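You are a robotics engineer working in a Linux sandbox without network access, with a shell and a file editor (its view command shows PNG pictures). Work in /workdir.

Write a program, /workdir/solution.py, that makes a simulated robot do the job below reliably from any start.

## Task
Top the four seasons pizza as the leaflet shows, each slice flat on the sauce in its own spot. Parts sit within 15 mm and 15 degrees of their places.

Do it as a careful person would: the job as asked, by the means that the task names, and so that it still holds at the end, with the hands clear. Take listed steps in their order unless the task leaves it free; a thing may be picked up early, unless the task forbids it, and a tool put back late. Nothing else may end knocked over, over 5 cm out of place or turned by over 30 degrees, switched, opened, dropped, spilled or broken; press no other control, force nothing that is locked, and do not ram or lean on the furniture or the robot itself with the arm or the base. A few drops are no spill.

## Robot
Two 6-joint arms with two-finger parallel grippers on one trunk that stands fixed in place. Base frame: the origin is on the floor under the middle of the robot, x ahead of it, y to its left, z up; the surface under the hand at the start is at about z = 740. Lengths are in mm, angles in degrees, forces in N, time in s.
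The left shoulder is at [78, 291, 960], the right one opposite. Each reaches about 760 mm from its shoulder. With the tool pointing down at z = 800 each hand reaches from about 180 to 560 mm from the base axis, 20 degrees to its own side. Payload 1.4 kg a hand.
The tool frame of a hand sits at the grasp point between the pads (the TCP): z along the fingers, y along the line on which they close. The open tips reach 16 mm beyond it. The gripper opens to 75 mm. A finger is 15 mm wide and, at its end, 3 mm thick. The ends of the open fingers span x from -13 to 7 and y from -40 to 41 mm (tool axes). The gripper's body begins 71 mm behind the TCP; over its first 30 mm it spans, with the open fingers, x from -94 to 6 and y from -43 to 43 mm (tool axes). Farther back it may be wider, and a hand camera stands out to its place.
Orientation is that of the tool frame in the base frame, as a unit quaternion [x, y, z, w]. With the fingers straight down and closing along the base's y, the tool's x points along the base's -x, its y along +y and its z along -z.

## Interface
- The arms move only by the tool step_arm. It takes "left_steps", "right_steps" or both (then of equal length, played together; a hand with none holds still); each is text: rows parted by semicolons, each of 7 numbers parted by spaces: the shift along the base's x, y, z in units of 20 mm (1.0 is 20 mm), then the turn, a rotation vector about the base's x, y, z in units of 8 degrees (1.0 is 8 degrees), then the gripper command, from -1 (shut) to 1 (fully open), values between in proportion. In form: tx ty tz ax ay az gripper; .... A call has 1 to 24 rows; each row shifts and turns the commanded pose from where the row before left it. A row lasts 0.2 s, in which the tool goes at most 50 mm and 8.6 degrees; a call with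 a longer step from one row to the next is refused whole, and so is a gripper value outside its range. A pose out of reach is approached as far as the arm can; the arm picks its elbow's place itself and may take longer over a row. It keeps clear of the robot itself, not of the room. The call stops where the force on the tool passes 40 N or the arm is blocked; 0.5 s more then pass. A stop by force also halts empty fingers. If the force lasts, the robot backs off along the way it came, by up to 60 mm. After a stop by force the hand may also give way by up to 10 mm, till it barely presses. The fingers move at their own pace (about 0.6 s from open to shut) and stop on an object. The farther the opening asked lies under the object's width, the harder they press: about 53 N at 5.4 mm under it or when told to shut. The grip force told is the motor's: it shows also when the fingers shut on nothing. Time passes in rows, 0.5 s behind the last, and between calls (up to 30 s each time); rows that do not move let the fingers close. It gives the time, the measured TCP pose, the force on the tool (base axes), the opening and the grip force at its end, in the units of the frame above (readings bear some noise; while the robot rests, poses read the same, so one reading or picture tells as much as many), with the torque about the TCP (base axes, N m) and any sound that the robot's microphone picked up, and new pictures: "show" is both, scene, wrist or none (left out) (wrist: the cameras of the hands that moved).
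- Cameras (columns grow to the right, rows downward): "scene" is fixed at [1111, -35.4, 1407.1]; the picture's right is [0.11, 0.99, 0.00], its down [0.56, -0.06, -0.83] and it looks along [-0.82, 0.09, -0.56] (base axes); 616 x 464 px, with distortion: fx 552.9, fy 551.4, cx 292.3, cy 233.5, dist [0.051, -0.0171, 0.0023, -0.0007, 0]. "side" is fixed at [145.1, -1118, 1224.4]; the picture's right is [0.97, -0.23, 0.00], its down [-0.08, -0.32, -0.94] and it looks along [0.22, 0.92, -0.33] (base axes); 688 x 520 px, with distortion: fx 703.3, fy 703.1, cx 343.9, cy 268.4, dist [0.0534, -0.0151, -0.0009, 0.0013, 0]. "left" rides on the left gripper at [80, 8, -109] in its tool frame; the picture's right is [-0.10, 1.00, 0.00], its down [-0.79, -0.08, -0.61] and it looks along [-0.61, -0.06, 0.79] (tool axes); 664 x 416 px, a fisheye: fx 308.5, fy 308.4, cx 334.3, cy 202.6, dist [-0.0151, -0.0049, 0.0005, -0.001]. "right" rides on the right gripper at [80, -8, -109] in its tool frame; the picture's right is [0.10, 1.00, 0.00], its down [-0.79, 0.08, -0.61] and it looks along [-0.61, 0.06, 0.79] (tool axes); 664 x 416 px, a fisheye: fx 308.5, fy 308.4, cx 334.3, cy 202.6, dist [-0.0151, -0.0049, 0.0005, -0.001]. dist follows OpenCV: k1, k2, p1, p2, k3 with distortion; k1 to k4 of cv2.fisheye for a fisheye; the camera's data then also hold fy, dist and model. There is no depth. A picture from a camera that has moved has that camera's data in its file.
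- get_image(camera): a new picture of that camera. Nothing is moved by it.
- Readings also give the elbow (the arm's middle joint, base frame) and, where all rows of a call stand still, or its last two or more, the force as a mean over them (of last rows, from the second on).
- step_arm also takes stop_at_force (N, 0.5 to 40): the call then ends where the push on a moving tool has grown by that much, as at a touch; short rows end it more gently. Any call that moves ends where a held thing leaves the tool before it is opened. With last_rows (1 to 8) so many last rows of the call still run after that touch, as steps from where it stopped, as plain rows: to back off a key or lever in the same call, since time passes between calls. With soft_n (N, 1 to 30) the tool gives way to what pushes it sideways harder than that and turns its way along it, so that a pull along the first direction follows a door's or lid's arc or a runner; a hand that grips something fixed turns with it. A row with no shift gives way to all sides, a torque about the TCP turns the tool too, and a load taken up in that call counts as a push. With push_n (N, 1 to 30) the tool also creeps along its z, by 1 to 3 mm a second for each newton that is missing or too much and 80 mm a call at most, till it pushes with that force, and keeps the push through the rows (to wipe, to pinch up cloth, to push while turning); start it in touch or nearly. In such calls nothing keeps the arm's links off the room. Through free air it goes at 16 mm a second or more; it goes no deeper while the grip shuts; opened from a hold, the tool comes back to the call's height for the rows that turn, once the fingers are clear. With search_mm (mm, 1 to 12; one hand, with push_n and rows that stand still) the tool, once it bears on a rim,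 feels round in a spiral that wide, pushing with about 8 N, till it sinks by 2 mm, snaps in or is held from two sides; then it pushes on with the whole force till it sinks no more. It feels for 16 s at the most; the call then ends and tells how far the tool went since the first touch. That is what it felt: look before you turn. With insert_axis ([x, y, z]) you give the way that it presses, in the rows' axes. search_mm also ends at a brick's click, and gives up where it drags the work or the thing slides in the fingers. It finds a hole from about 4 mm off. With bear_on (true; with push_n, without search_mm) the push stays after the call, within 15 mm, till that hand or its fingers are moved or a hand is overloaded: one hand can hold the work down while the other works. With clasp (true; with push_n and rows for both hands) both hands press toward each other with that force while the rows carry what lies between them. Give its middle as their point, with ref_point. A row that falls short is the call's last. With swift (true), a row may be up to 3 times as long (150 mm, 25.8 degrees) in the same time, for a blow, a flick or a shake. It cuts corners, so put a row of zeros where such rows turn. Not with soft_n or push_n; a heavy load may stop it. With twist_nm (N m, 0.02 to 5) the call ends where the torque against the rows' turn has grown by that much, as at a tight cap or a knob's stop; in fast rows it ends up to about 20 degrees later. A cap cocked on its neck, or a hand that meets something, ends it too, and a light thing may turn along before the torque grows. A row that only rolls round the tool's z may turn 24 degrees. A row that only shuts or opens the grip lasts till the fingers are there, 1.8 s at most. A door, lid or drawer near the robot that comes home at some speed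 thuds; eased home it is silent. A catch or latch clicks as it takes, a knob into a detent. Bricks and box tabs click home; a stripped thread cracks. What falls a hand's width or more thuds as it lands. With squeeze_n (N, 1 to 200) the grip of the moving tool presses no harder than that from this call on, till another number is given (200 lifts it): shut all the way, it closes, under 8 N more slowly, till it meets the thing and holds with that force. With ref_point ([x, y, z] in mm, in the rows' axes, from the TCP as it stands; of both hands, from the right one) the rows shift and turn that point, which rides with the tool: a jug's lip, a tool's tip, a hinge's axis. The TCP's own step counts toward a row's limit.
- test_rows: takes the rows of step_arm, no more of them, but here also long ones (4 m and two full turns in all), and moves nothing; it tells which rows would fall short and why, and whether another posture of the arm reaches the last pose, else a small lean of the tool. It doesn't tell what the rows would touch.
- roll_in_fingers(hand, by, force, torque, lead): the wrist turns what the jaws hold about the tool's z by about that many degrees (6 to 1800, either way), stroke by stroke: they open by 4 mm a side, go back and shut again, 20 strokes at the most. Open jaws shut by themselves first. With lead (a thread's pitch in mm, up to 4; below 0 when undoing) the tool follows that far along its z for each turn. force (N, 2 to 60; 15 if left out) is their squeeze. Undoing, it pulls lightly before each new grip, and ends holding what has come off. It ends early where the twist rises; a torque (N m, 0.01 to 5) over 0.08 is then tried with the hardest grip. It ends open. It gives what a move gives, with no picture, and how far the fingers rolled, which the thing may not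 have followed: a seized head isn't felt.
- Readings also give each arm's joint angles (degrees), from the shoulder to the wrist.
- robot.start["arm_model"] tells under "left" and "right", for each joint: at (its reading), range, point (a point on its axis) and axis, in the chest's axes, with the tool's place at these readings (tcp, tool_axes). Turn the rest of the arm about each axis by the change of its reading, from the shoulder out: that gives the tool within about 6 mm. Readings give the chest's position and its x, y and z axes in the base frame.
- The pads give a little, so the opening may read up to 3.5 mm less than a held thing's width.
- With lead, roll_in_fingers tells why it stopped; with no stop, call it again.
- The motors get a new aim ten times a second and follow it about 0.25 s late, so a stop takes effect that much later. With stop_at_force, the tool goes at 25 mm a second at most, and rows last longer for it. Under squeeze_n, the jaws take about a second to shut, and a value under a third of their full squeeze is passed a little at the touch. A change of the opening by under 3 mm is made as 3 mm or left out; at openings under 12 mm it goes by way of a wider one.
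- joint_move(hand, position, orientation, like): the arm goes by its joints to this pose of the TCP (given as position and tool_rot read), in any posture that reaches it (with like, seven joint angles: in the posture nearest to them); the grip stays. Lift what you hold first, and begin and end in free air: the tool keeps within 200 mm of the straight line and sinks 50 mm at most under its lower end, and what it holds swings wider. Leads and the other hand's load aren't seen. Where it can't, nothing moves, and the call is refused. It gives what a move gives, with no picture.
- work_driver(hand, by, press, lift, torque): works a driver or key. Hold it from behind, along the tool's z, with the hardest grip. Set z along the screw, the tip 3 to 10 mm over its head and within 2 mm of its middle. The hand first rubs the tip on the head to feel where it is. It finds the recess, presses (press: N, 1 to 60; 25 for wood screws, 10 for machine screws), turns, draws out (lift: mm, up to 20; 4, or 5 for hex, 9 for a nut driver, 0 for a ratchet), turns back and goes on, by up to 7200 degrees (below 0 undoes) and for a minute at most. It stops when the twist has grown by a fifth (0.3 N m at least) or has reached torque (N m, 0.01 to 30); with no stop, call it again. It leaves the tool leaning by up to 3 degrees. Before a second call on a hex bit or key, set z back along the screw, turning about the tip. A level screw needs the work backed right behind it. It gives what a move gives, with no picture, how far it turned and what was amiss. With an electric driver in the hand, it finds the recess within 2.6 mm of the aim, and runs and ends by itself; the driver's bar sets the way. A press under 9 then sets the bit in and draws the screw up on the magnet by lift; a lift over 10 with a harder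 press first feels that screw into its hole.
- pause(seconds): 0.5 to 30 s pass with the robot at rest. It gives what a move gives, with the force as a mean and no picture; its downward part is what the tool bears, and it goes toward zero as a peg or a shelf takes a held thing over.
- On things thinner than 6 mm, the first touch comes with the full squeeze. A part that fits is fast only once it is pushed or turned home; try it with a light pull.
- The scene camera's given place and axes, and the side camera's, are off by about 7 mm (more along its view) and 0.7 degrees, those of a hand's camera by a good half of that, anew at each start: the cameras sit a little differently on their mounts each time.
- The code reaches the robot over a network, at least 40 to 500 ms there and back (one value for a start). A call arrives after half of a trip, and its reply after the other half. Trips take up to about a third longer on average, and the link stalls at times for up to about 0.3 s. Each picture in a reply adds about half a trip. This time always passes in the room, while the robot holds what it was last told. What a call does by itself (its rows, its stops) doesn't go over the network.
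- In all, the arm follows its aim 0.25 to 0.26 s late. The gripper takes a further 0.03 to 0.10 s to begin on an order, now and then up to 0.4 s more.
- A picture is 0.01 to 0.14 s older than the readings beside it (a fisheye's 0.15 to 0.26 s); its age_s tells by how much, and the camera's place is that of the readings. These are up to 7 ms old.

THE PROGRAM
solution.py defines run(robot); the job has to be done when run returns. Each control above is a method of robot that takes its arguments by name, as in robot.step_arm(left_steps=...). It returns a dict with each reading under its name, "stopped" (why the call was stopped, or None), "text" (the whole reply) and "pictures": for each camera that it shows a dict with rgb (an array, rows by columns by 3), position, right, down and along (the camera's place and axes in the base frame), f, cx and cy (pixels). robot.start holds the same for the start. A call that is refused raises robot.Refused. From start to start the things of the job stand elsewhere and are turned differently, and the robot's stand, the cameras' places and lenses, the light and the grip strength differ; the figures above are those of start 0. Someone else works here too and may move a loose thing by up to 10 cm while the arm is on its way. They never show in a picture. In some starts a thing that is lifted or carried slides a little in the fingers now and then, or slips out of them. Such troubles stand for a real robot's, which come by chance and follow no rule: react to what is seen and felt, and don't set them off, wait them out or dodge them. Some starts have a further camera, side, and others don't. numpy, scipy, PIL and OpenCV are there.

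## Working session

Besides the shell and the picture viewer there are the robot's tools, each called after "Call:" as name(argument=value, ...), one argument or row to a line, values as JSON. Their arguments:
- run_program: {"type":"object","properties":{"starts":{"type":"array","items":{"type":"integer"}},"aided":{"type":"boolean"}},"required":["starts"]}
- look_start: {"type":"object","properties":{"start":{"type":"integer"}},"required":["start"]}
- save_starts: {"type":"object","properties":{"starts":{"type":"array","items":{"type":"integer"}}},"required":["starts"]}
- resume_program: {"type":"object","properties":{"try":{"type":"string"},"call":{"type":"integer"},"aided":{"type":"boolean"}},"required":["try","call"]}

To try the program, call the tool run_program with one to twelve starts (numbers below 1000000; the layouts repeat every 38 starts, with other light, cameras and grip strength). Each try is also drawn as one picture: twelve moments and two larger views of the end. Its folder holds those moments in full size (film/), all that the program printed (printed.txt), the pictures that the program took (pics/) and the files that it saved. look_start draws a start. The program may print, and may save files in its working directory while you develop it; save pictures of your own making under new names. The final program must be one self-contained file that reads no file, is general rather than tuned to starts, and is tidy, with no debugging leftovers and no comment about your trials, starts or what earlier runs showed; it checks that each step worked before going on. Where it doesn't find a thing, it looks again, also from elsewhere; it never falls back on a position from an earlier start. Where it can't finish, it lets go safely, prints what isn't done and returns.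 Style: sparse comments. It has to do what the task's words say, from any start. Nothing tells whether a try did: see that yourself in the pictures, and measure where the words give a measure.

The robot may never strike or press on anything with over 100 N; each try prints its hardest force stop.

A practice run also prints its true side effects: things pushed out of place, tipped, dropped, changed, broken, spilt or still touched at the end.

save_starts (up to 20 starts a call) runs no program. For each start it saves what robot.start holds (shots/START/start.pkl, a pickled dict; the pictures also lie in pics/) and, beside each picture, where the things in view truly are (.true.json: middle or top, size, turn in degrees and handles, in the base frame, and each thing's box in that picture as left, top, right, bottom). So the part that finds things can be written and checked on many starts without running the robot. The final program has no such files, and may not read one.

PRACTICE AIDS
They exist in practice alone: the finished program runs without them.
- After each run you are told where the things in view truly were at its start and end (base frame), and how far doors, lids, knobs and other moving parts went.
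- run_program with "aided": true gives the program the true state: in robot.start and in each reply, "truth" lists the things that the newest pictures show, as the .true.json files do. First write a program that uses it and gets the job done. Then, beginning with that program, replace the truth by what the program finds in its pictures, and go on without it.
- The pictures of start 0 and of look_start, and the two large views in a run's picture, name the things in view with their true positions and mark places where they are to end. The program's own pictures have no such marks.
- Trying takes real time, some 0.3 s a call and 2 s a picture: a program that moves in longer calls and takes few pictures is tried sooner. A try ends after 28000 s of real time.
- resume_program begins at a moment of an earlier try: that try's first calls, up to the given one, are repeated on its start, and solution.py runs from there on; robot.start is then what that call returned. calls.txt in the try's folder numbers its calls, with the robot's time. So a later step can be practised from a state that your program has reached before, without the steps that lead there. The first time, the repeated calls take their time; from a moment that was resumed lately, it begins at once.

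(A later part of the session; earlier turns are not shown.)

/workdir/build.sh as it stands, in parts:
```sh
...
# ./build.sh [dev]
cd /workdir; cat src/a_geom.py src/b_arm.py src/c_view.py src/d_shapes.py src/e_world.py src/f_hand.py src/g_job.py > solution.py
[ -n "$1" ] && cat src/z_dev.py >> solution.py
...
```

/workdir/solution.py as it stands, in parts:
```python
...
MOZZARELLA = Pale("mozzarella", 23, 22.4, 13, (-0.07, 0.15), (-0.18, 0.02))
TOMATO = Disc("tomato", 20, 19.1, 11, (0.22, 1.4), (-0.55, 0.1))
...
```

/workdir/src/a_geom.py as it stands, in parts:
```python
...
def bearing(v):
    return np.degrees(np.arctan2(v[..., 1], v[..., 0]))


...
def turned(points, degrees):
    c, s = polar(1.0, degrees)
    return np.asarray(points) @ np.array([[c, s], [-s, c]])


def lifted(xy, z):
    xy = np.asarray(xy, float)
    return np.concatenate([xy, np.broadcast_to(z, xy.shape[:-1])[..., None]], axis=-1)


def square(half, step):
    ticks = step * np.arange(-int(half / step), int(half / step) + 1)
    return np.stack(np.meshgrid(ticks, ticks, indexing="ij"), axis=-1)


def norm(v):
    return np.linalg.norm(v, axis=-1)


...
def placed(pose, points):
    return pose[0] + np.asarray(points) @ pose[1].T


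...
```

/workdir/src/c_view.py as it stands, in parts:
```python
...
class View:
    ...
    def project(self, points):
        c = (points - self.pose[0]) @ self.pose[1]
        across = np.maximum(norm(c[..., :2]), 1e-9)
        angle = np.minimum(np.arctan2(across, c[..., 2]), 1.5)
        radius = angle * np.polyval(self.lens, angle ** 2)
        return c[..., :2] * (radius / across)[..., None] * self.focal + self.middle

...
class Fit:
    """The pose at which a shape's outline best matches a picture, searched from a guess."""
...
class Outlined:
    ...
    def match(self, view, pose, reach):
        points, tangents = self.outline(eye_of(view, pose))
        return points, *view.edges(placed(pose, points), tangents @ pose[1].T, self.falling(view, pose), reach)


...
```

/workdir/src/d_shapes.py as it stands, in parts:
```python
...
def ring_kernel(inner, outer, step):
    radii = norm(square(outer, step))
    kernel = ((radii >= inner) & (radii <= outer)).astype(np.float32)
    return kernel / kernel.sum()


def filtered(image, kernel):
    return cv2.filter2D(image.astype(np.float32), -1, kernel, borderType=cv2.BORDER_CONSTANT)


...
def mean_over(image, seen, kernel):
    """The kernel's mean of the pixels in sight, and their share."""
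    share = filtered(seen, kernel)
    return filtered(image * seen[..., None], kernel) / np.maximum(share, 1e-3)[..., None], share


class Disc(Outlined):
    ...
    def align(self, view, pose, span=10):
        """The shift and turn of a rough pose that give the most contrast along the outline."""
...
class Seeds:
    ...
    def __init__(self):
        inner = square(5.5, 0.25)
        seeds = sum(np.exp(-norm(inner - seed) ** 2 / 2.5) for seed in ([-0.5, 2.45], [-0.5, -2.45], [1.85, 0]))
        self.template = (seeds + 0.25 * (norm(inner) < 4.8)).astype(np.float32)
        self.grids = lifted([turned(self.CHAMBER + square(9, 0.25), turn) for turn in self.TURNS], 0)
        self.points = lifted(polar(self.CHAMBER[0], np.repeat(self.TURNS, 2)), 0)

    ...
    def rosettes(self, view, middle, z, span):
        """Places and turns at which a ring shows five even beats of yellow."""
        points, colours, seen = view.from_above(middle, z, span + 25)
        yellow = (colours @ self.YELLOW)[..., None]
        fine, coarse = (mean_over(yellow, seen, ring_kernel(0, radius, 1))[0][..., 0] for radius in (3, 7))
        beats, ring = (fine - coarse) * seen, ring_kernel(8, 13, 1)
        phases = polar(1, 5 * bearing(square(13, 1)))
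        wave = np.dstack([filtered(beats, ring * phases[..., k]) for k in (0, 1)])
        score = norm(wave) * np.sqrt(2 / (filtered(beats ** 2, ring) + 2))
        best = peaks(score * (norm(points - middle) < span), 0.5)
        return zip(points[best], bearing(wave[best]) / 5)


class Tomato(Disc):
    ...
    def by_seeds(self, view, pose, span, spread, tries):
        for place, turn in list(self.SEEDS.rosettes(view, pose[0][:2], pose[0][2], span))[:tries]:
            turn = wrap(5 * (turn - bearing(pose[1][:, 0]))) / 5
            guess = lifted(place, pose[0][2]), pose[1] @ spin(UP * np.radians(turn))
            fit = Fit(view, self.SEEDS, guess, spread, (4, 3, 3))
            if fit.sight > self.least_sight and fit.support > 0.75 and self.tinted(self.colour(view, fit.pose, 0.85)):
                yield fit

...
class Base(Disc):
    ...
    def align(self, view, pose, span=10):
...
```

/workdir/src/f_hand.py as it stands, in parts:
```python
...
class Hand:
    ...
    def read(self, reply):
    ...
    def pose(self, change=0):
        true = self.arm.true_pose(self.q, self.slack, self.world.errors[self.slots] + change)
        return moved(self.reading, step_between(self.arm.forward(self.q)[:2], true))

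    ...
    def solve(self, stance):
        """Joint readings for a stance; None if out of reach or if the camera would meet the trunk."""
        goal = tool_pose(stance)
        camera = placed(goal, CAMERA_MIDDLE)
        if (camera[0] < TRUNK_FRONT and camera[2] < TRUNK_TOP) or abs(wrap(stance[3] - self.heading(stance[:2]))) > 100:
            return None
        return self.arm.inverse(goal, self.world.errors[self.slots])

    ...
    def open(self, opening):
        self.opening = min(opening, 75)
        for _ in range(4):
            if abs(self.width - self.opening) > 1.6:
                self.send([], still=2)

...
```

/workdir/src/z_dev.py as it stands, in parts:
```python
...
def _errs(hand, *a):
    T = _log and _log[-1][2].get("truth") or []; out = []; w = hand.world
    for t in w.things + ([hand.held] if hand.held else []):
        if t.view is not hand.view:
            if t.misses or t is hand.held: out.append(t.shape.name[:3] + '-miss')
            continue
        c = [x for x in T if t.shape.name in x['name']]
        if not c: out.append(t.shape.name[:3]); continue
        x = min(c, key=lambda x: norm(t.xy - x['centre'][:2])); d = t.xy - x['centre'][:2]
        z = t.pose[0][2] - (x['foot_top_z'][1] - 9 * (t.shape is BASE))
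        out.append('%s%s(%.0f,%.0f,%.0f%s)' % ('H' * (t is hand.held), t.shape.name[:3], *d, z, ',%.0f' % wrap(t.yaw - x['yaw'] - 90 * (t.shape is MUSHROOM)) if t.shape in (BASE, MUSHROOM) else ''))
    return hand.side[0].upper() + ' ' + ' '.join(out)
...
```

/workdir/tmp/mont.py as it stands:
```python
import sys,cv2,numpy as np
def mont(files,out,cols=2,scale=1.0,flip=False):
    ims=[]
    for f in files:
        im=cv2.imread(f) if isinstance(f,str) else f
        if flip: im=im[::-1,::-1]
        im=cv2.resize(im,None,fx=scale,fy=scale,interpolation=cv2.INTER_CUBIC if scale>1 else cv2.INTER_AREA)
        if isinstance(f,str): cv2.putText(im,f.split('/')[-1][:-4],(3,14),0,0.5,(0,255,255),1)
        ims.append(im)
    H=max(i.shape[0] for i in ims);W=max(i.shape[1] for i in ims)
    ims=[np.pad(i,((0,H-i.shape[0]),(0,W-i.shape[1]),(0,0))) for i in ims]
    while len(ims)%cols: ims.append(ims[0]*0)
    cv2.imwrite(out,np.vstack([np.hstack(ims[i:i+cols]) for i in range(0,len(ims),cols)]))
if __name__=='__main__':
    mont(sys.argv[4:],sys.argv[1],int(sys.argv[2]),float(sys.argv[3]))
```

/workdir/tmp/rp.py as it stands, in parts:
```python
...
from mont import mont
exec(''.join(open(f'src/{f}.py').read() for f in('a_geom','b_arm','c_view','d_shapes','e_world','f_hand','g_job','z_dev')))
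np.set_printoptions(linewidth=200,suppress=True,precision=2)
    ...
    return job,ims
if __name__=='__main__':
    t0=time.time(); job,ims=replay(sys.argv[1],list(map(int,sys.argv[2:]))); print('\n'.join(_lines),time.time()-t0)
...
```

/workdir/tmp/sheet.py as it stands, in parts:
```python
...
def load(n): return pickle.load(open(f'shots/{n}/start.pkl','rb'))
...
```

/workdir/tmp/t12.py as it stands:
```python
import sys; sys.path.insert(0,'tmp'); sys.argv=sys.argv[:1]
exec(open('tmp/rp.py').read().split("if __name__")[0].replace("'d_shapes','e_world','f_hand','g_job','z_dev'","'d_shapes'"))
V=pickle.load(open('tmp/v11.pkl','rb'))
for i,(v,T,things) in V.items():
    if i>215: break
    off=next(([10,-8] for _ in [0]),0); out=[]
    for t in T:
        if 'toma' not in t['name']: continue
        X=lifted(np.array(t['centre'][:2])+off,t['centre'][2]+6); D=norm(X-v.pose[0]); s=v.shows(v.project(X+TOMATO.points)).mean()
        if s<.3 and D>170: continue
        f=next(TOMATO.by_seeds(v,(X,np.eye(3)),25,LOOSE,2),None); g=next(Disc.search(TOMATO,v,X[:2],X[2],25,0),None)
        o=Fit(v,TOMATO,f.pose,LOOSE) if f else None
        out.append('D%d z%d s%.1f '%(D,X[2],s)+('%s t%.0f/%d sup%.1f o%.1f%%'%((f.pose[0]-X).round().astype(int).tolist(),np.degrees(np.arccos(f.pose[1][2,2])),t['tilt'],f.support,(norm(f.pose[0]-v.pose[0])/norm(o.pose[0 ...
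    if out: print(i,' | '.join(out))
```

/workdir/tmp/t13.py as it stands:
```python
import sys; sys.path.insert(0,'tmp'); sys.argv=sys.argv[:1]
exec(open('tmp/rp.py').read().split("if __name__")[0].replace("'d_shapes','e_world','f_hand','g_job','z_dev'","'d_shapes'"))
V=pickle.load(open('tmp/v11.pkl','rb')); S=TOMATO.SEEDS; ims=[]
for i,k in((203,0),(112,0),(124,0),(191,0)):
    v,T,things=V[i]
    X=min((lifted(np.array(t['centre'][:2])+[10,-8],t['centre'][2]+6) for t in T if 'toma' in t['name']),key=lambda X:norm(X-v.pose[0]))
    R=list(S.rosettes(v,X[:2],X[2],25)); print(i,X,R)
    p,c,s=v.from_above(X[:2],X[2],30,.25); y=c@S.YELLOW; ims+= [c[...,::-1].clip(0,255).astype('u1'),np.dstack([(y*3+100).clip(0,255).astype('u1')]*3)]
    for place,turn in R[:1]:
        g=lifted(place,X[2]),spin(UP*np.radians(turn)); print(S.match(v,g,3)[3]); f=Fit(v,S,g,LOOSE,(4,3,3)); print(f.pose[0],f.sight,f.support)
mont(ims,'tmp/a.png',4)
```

View /workdir/tmp/a.png

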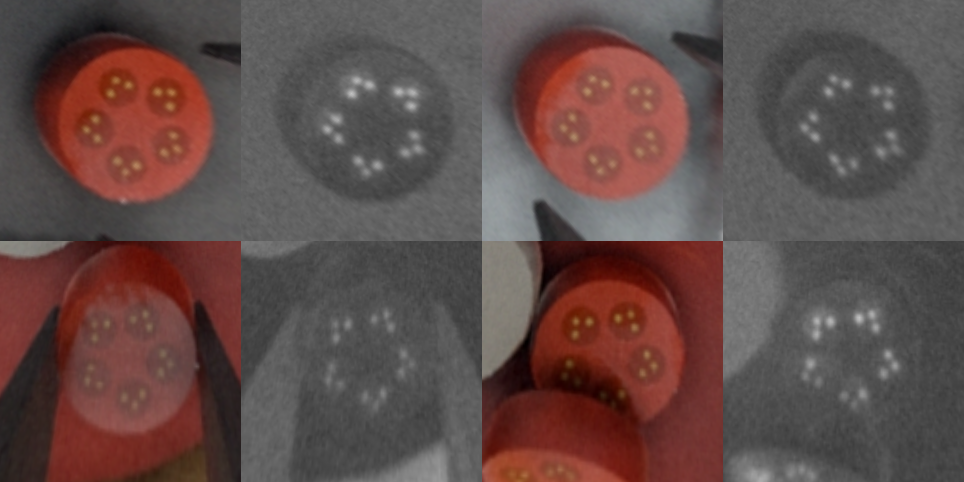

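```bash
cd /workdir; cat > tmp/sub.py <<'E'
def sub(path, *pairs):
    s=open(path).read()
    for a,b in pairs:
        assert s.count(a)==1,(path,a,s.count(a))
        s=s.replace(a,b)
    open(path,'w').write(s)
E
python3 - <<'E'
import sys; sys.path.insert(0,'tmp')
from sub import sub
sub('src/d_shapes.py',("""        yellow = (colours @ self.YELLOW)[..., None]
        fine, coarse = (mean_over(yellow, seen, ring_kernel(0, radius, 1))[0][..., 0] for radius in (3, 7))
""","""        fine, coarse = (mean_over(colours, seen, ring_kernel(0, radius, 1))[0] for radius in (3, 7))
"""),("beats, ring = (fine - coarse) * seen","beats, ring = (fine - coarse) @ self.YELLOW * seen"),
("(filtered(beats ** 2, ring) + 2))","(filtered(beats ** 2, ring) + 1))"),
("""        inner = square(5.5, 0.25)
        seeds = sum(np.exp(-norm(inner - seed) ** 2 / 2.5) for seed in ([-0.5, 2.45], [-0.5, -2.45], [1.85, 0]))
        self.template = (seeds + 0.25 * (norm(inner) < 4.8)).astype(np.float32)
""","""        seeds = [-0.5, 2.45], [-0.5, -2.45], [1.85, 0]
        self.template = np.float32(sum(np.exp(-norm(square(5.5, 0.25) - seed) ** 2 / 2.5) for seed in seeds))
"""))
E
python3 tmp/t13.py; time python3 tmp/t12.py
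```

```text
203 [235. 409. 751.] [(array([236., 413.]), np.float32(-12.04603)), (array([252., 418.]), np.float32(17.175375)), (array([234., 430.]), np.float32(24.736385)), (array([249., 401.]), np.float32(33.22931)), (array([219., 418.]), np.float32(15.347342))]
[1. 1. 1. 1. 1. 1. 1. 1. 1. 1.]
[236.79 413.88 749.39] 1.0 1.0
112 [481. 372. 755.] [(array([482., 374.]), np.float32(-13.242269)), (array([496., 383.]), np.float32(33.296406)), (array([482., 391.]), np.float32(15.598137)), (array([493., 361.]), np.float32(23.9191)), (array([465., 381.]), np.float32(9.0422535))]
[1. 1. 1. 1. 1. 1. 1. 1. 1. 1.]
[482.98 375.56 753.24] 1.0 1.0
124 [471.  75. 788.] [(array([470.,  77.]), np.float32(9.977668))]
[1. 1. 1. 1. 1. 1. 1. 1. 1. 1.]
[480.73  76.11 778.38] 1.0 1.0
191 [453.  86. 771.] [(array([451.,  87.]), np.float32(6.361168)), (array([475.,  85.]), np.float32(11.373838)), (array([450.,  71.]), np.float32(-16.126959)), (array([463.,  99.]), np.float32(-27.061966)), (array([446., 104.]), np.float32(33.87881))]
[1. 1. 1. 1. 1. 1. 1. 1. 1. 1.]
[455.38  87.54 766.13] 1.0 1.0
3 D312 z755 s1.0 [4, 6, -1] t1/0 sup1.0 o0.4% | D281 z751 s1.0 [3, 13, -3] t1/0 sup1.0 o2.7%
5 D236 z755 s0.7 [0, 7, -5] t1/0 sup1.0 o3.1% | D272 z755 s0.9 [1, 5, -2] t1/0 sup1.0 o0.2%
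9 D736 z755 s0.4 MISS
13 D537 z751 s1.0 MISS
17 D286 z755 s0.5 MISS | D328 z755 s1.0 MISS
29 D286 z755 s0.6 MISS | D315 z755 s1.0 [0, 2, 1] t1/0 sup1.0 o-1.4%
46 D721 z755 s0.7 MISS | D737 z755 s0.4 MISS
81 D437 z755 s0.4 MISS | D472 z751 s1.0 MISS
92 D434 z755 s0.4 MISS | D469 z751 s1.0 MISS
96 D133 z755 s0.0 MISS | D165 z755 s1.0 [3, 2, -3] t0/0 sup1.0 o3.3%
99 D164 z755 s0.8 [0, 5, -2] t0/0 sup1.0 o1.6% | D162 z755 s1.0 [2, 3, -2] t1/0 sup1.0 o2.3%
102 D134 z755 s0.0 MISS | D165 z755 s1.0 [2, 2, -2] t1/0 sup1.0 o2.1%
105 D165 z755 s0.8 [-1, 5, -2] t0/0 sup1.0 o2.0% | D164 z755 s1.0 [1, 3, -2] t1/0 sup1.0 o1.9%
112 D146 z755 s1.0 [-1, 5, -2] t0/0 sup1.0 o2.7% | D146 z755 s1.0 [2, 4, -2] t1/0 sup1.0 o1.7%
124 D139 z788 s0.6 [10, 1, -10] t4/0 sup1.0 o-8.3%
134 D139 z807 s0.6 [11, 1, -10] t4/0 sup1.0 o-5.3%
144 D152 z779 s1.0 MISS
146 D163 z755 s1.0 [1, 5, -2] t0/0 sup1.0 o2.0% | D191 z751 s1.0 [-2, 5, -2] t1/0 sup1.0 o2.9%
149 D161 z755 s1.0 [2, 4, -3] t1/0 sup1.0 o3.7% | D169 z751 s0.5 MISS
152 D162 z755 s1.0 [1, 4, -1] t1/0 sup1.0 o2.3% | D190 z751 s1.0 [-1, 5, -1] t0/0 sup1.0 o2.4%
155 D162 z755 s1.0 [1, 4, -1] t1/0 sup1.0 o1.8% | D180 z751 s1.0 [-1, 5, -2] t1/0 sup1.0 o2.4%
168 D145 z755 s1.0 [2, 5, -2] t1/0 sup1.0 o2.3% | D164 z751 s1.0 [-1, 5, -1] t0/0 sup1.0 o2.4%
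181 D139 z788 s0.6 [7, 1, -8] t2/1 sup1.0 o-7.9% | D139 z771 s1.0 [3, 2, -6] t4/0 sup0.8 o6.5%
191 D156 z779 s1.0 MISS | D146 z771 s1.0 [2, 2, -5] t2/0 sup1.0 o4.4%
193 D165 z751 s1.0 [2, 5, -2] t1/0 sup1.0 o2.8%
196 D169 z751 s1.0 [2, 0, -2] t0/0 sup1.0 o3.5%
199 D165 z751 s1.0 [2, 5, -2] t1/0 sup1.0 o2.5%
203 D146 z751 s1.0 [2, 5, -2] t1/0 sup1.0 o2.6%
206 D186 z751 s1.0 [2, 5, -3] t1/0 sup1.0 o3.0%
208 D180 z751 s1.0 [1, 6, -3] t0/0 sup1.0 o4.5%
211 D159 z751 s1.0 [1, 5, -2] t0/0 sup1.0 o3.3%
214 D186 z751 s1.0 [1, 5, -2] t0/0 sup1.0 o3.5%
real	0m1.695s
user	0m1.648s
sys	0m0.220s
```

```bash
cd /workdir; cat > tmp/t13.py <<'E'
import sys; sys.path.insert(0,'tmp'); sys.argv=sys.argv[:1]
exec(open('tmp/rp.py').read().split("if __name__")[0].replace("'d_shapes','e_world','f_hand','g_job','z_dev'","'d_shapes'"))
V=pickle.load(open('tmp/v11.pkl','rb')); S=TOMATO.SEEDS; ims=[]
for i in (105,112,146,155,168,203,124,134,181,191,62,81,92,144):
    v,T,things=V[i]; k='mozz' if i<100 or i==144 else 'toma'
    for t in T:
        if k not in t['name']: continue
        X=lifted(np.array(t['centre'][:2])+[11,-8],t['foot_top_z'][1]+1)
        if norm(X-v.pose[0])>175: continue
        h=bearing(v.pose[1][:,2])
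        if k=='toma':
            f=next(TOMATO.by_seeds(v,(X,np.eye(3)),25,LOOSE,2),None)
            if not f: continue
            loc,found,_,tr=S.match(v,f.pose,3); loc,found=loc[::2],found[::2]
        else:
            f=Fit(v,MOZZARELLA,MOZZARELLA.align(v,(X,np.eye(3))),LOOSE); loc,found,_,tr=MOZZARELLA.match(v,f.pose,3); loc,found=loc[tr>.5],found[tr>.5]
        P=placed(f.pose,loc)[:,:2]
        for _ in range(6):
            p=v.project(lifted(P,X[2])); J=np.stack([v.project(lifted(P+d,X[2]))-p for d in np.eye(2)],-1); P=P+np.linalg.solve(J,(found-p)[...,None])[...,0]
        A=np.linalg.lstsq(np.c_[turned(loc[:,:2],bearing(f.pose[1][:,0])-h),np.ones(len(P))],turned(P-X[:2],-h),rcond=None)[0]
        print(i,k,t['foot_top_z'],t['size'],t['tilt'],'scale',A[0,0].round(3),A[1,1].round(3),'off',A[2])
E
python3 tmp/t13.py
```

```text
105 toma [744.0, 755.0] [40.0, 40.0, 11.0] 0 scale 0.974 0.978 off [1.19 1.92]
105 toma [744.0, 755.0] [40.0, 40.0, 11.0] 0 scale 0.975 0.974 off [0.64 1.99]
112 toma [744.0, 755.0] [40.0, 40.0, 11.0] 0 scale 0.98 0.969 off [1.44 1.82]
112 toma [744.0, 755.0] [40.0, 40.0, 11.0] 0 scale 0.968 0.972 off [0.6  1.72]
146 toma [744.0, 755.0] [40.0, 40.0, 11.0] 0 scale 0.978 0.981 off [2.01 1.75]
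155 toma [744.0, 755.0] [40.0, 40.0, 11.0] 0 scale 0.999 0.985 off [1.64 1.89]
168 toma [744.0, 755.0] [40.0, 40.0, 11.0] 0 scale 0.979 0.976 off [1.83 1.92]
168 toma [740.0, 751.0] [40.0, 40.0, 11.0] 0 scale 0.974 0.977 off [1.99 2.35]
203 toma [740.0, 751.0] [40.0, 40.0, 11.0] 0 scale 0.987 0.978 off [2.14 1.93]
124 toma [777.0, 788.0] [40.0, 40.0, 11.0] 0 scale 0.957 0.887 off [-3.14  1.42]
134 toma [796.0, 807.0] [40.0, 40.0, 11.0] 0 scale 0.96 0.893 off [-2.42  1.88]
181 toma [776.0, 788.0] [40.0, 40.0, 11.0] 1 scale 0.947 0.905 off [-3.69  1.34]
181 toma [760.0, 771.0] [40.0, 40.0, 11.0] 0 scale 0.998 0.954 off [-2.46  2.13]
191 toma [760.0, 771.0] [40.0, 40.0, 11.0] 0 scale 0.964 0.951 off [-3.25  1.2 ]
62 mozz [744.0, 757.0] [46.0, 46.0, 13.0] 0 scale 0.99 0.996 off [-4.45  3.18]
81 mozz [778.0, 791.0] [46.0, 46.0, 13.0] 0 scale 1.078 1.013 off [-3.8   0.16]
92 mozz [760.0, 773.0] [46.0, 46.0, 13.0] 0 scale 0.981 0.993 off [-1.31  2.81]
144 mozz [760.0, 773.0] [46.0, 46.0, 13.0] 0 scale 0.979 1.009 off [-3.29  1.85]
```

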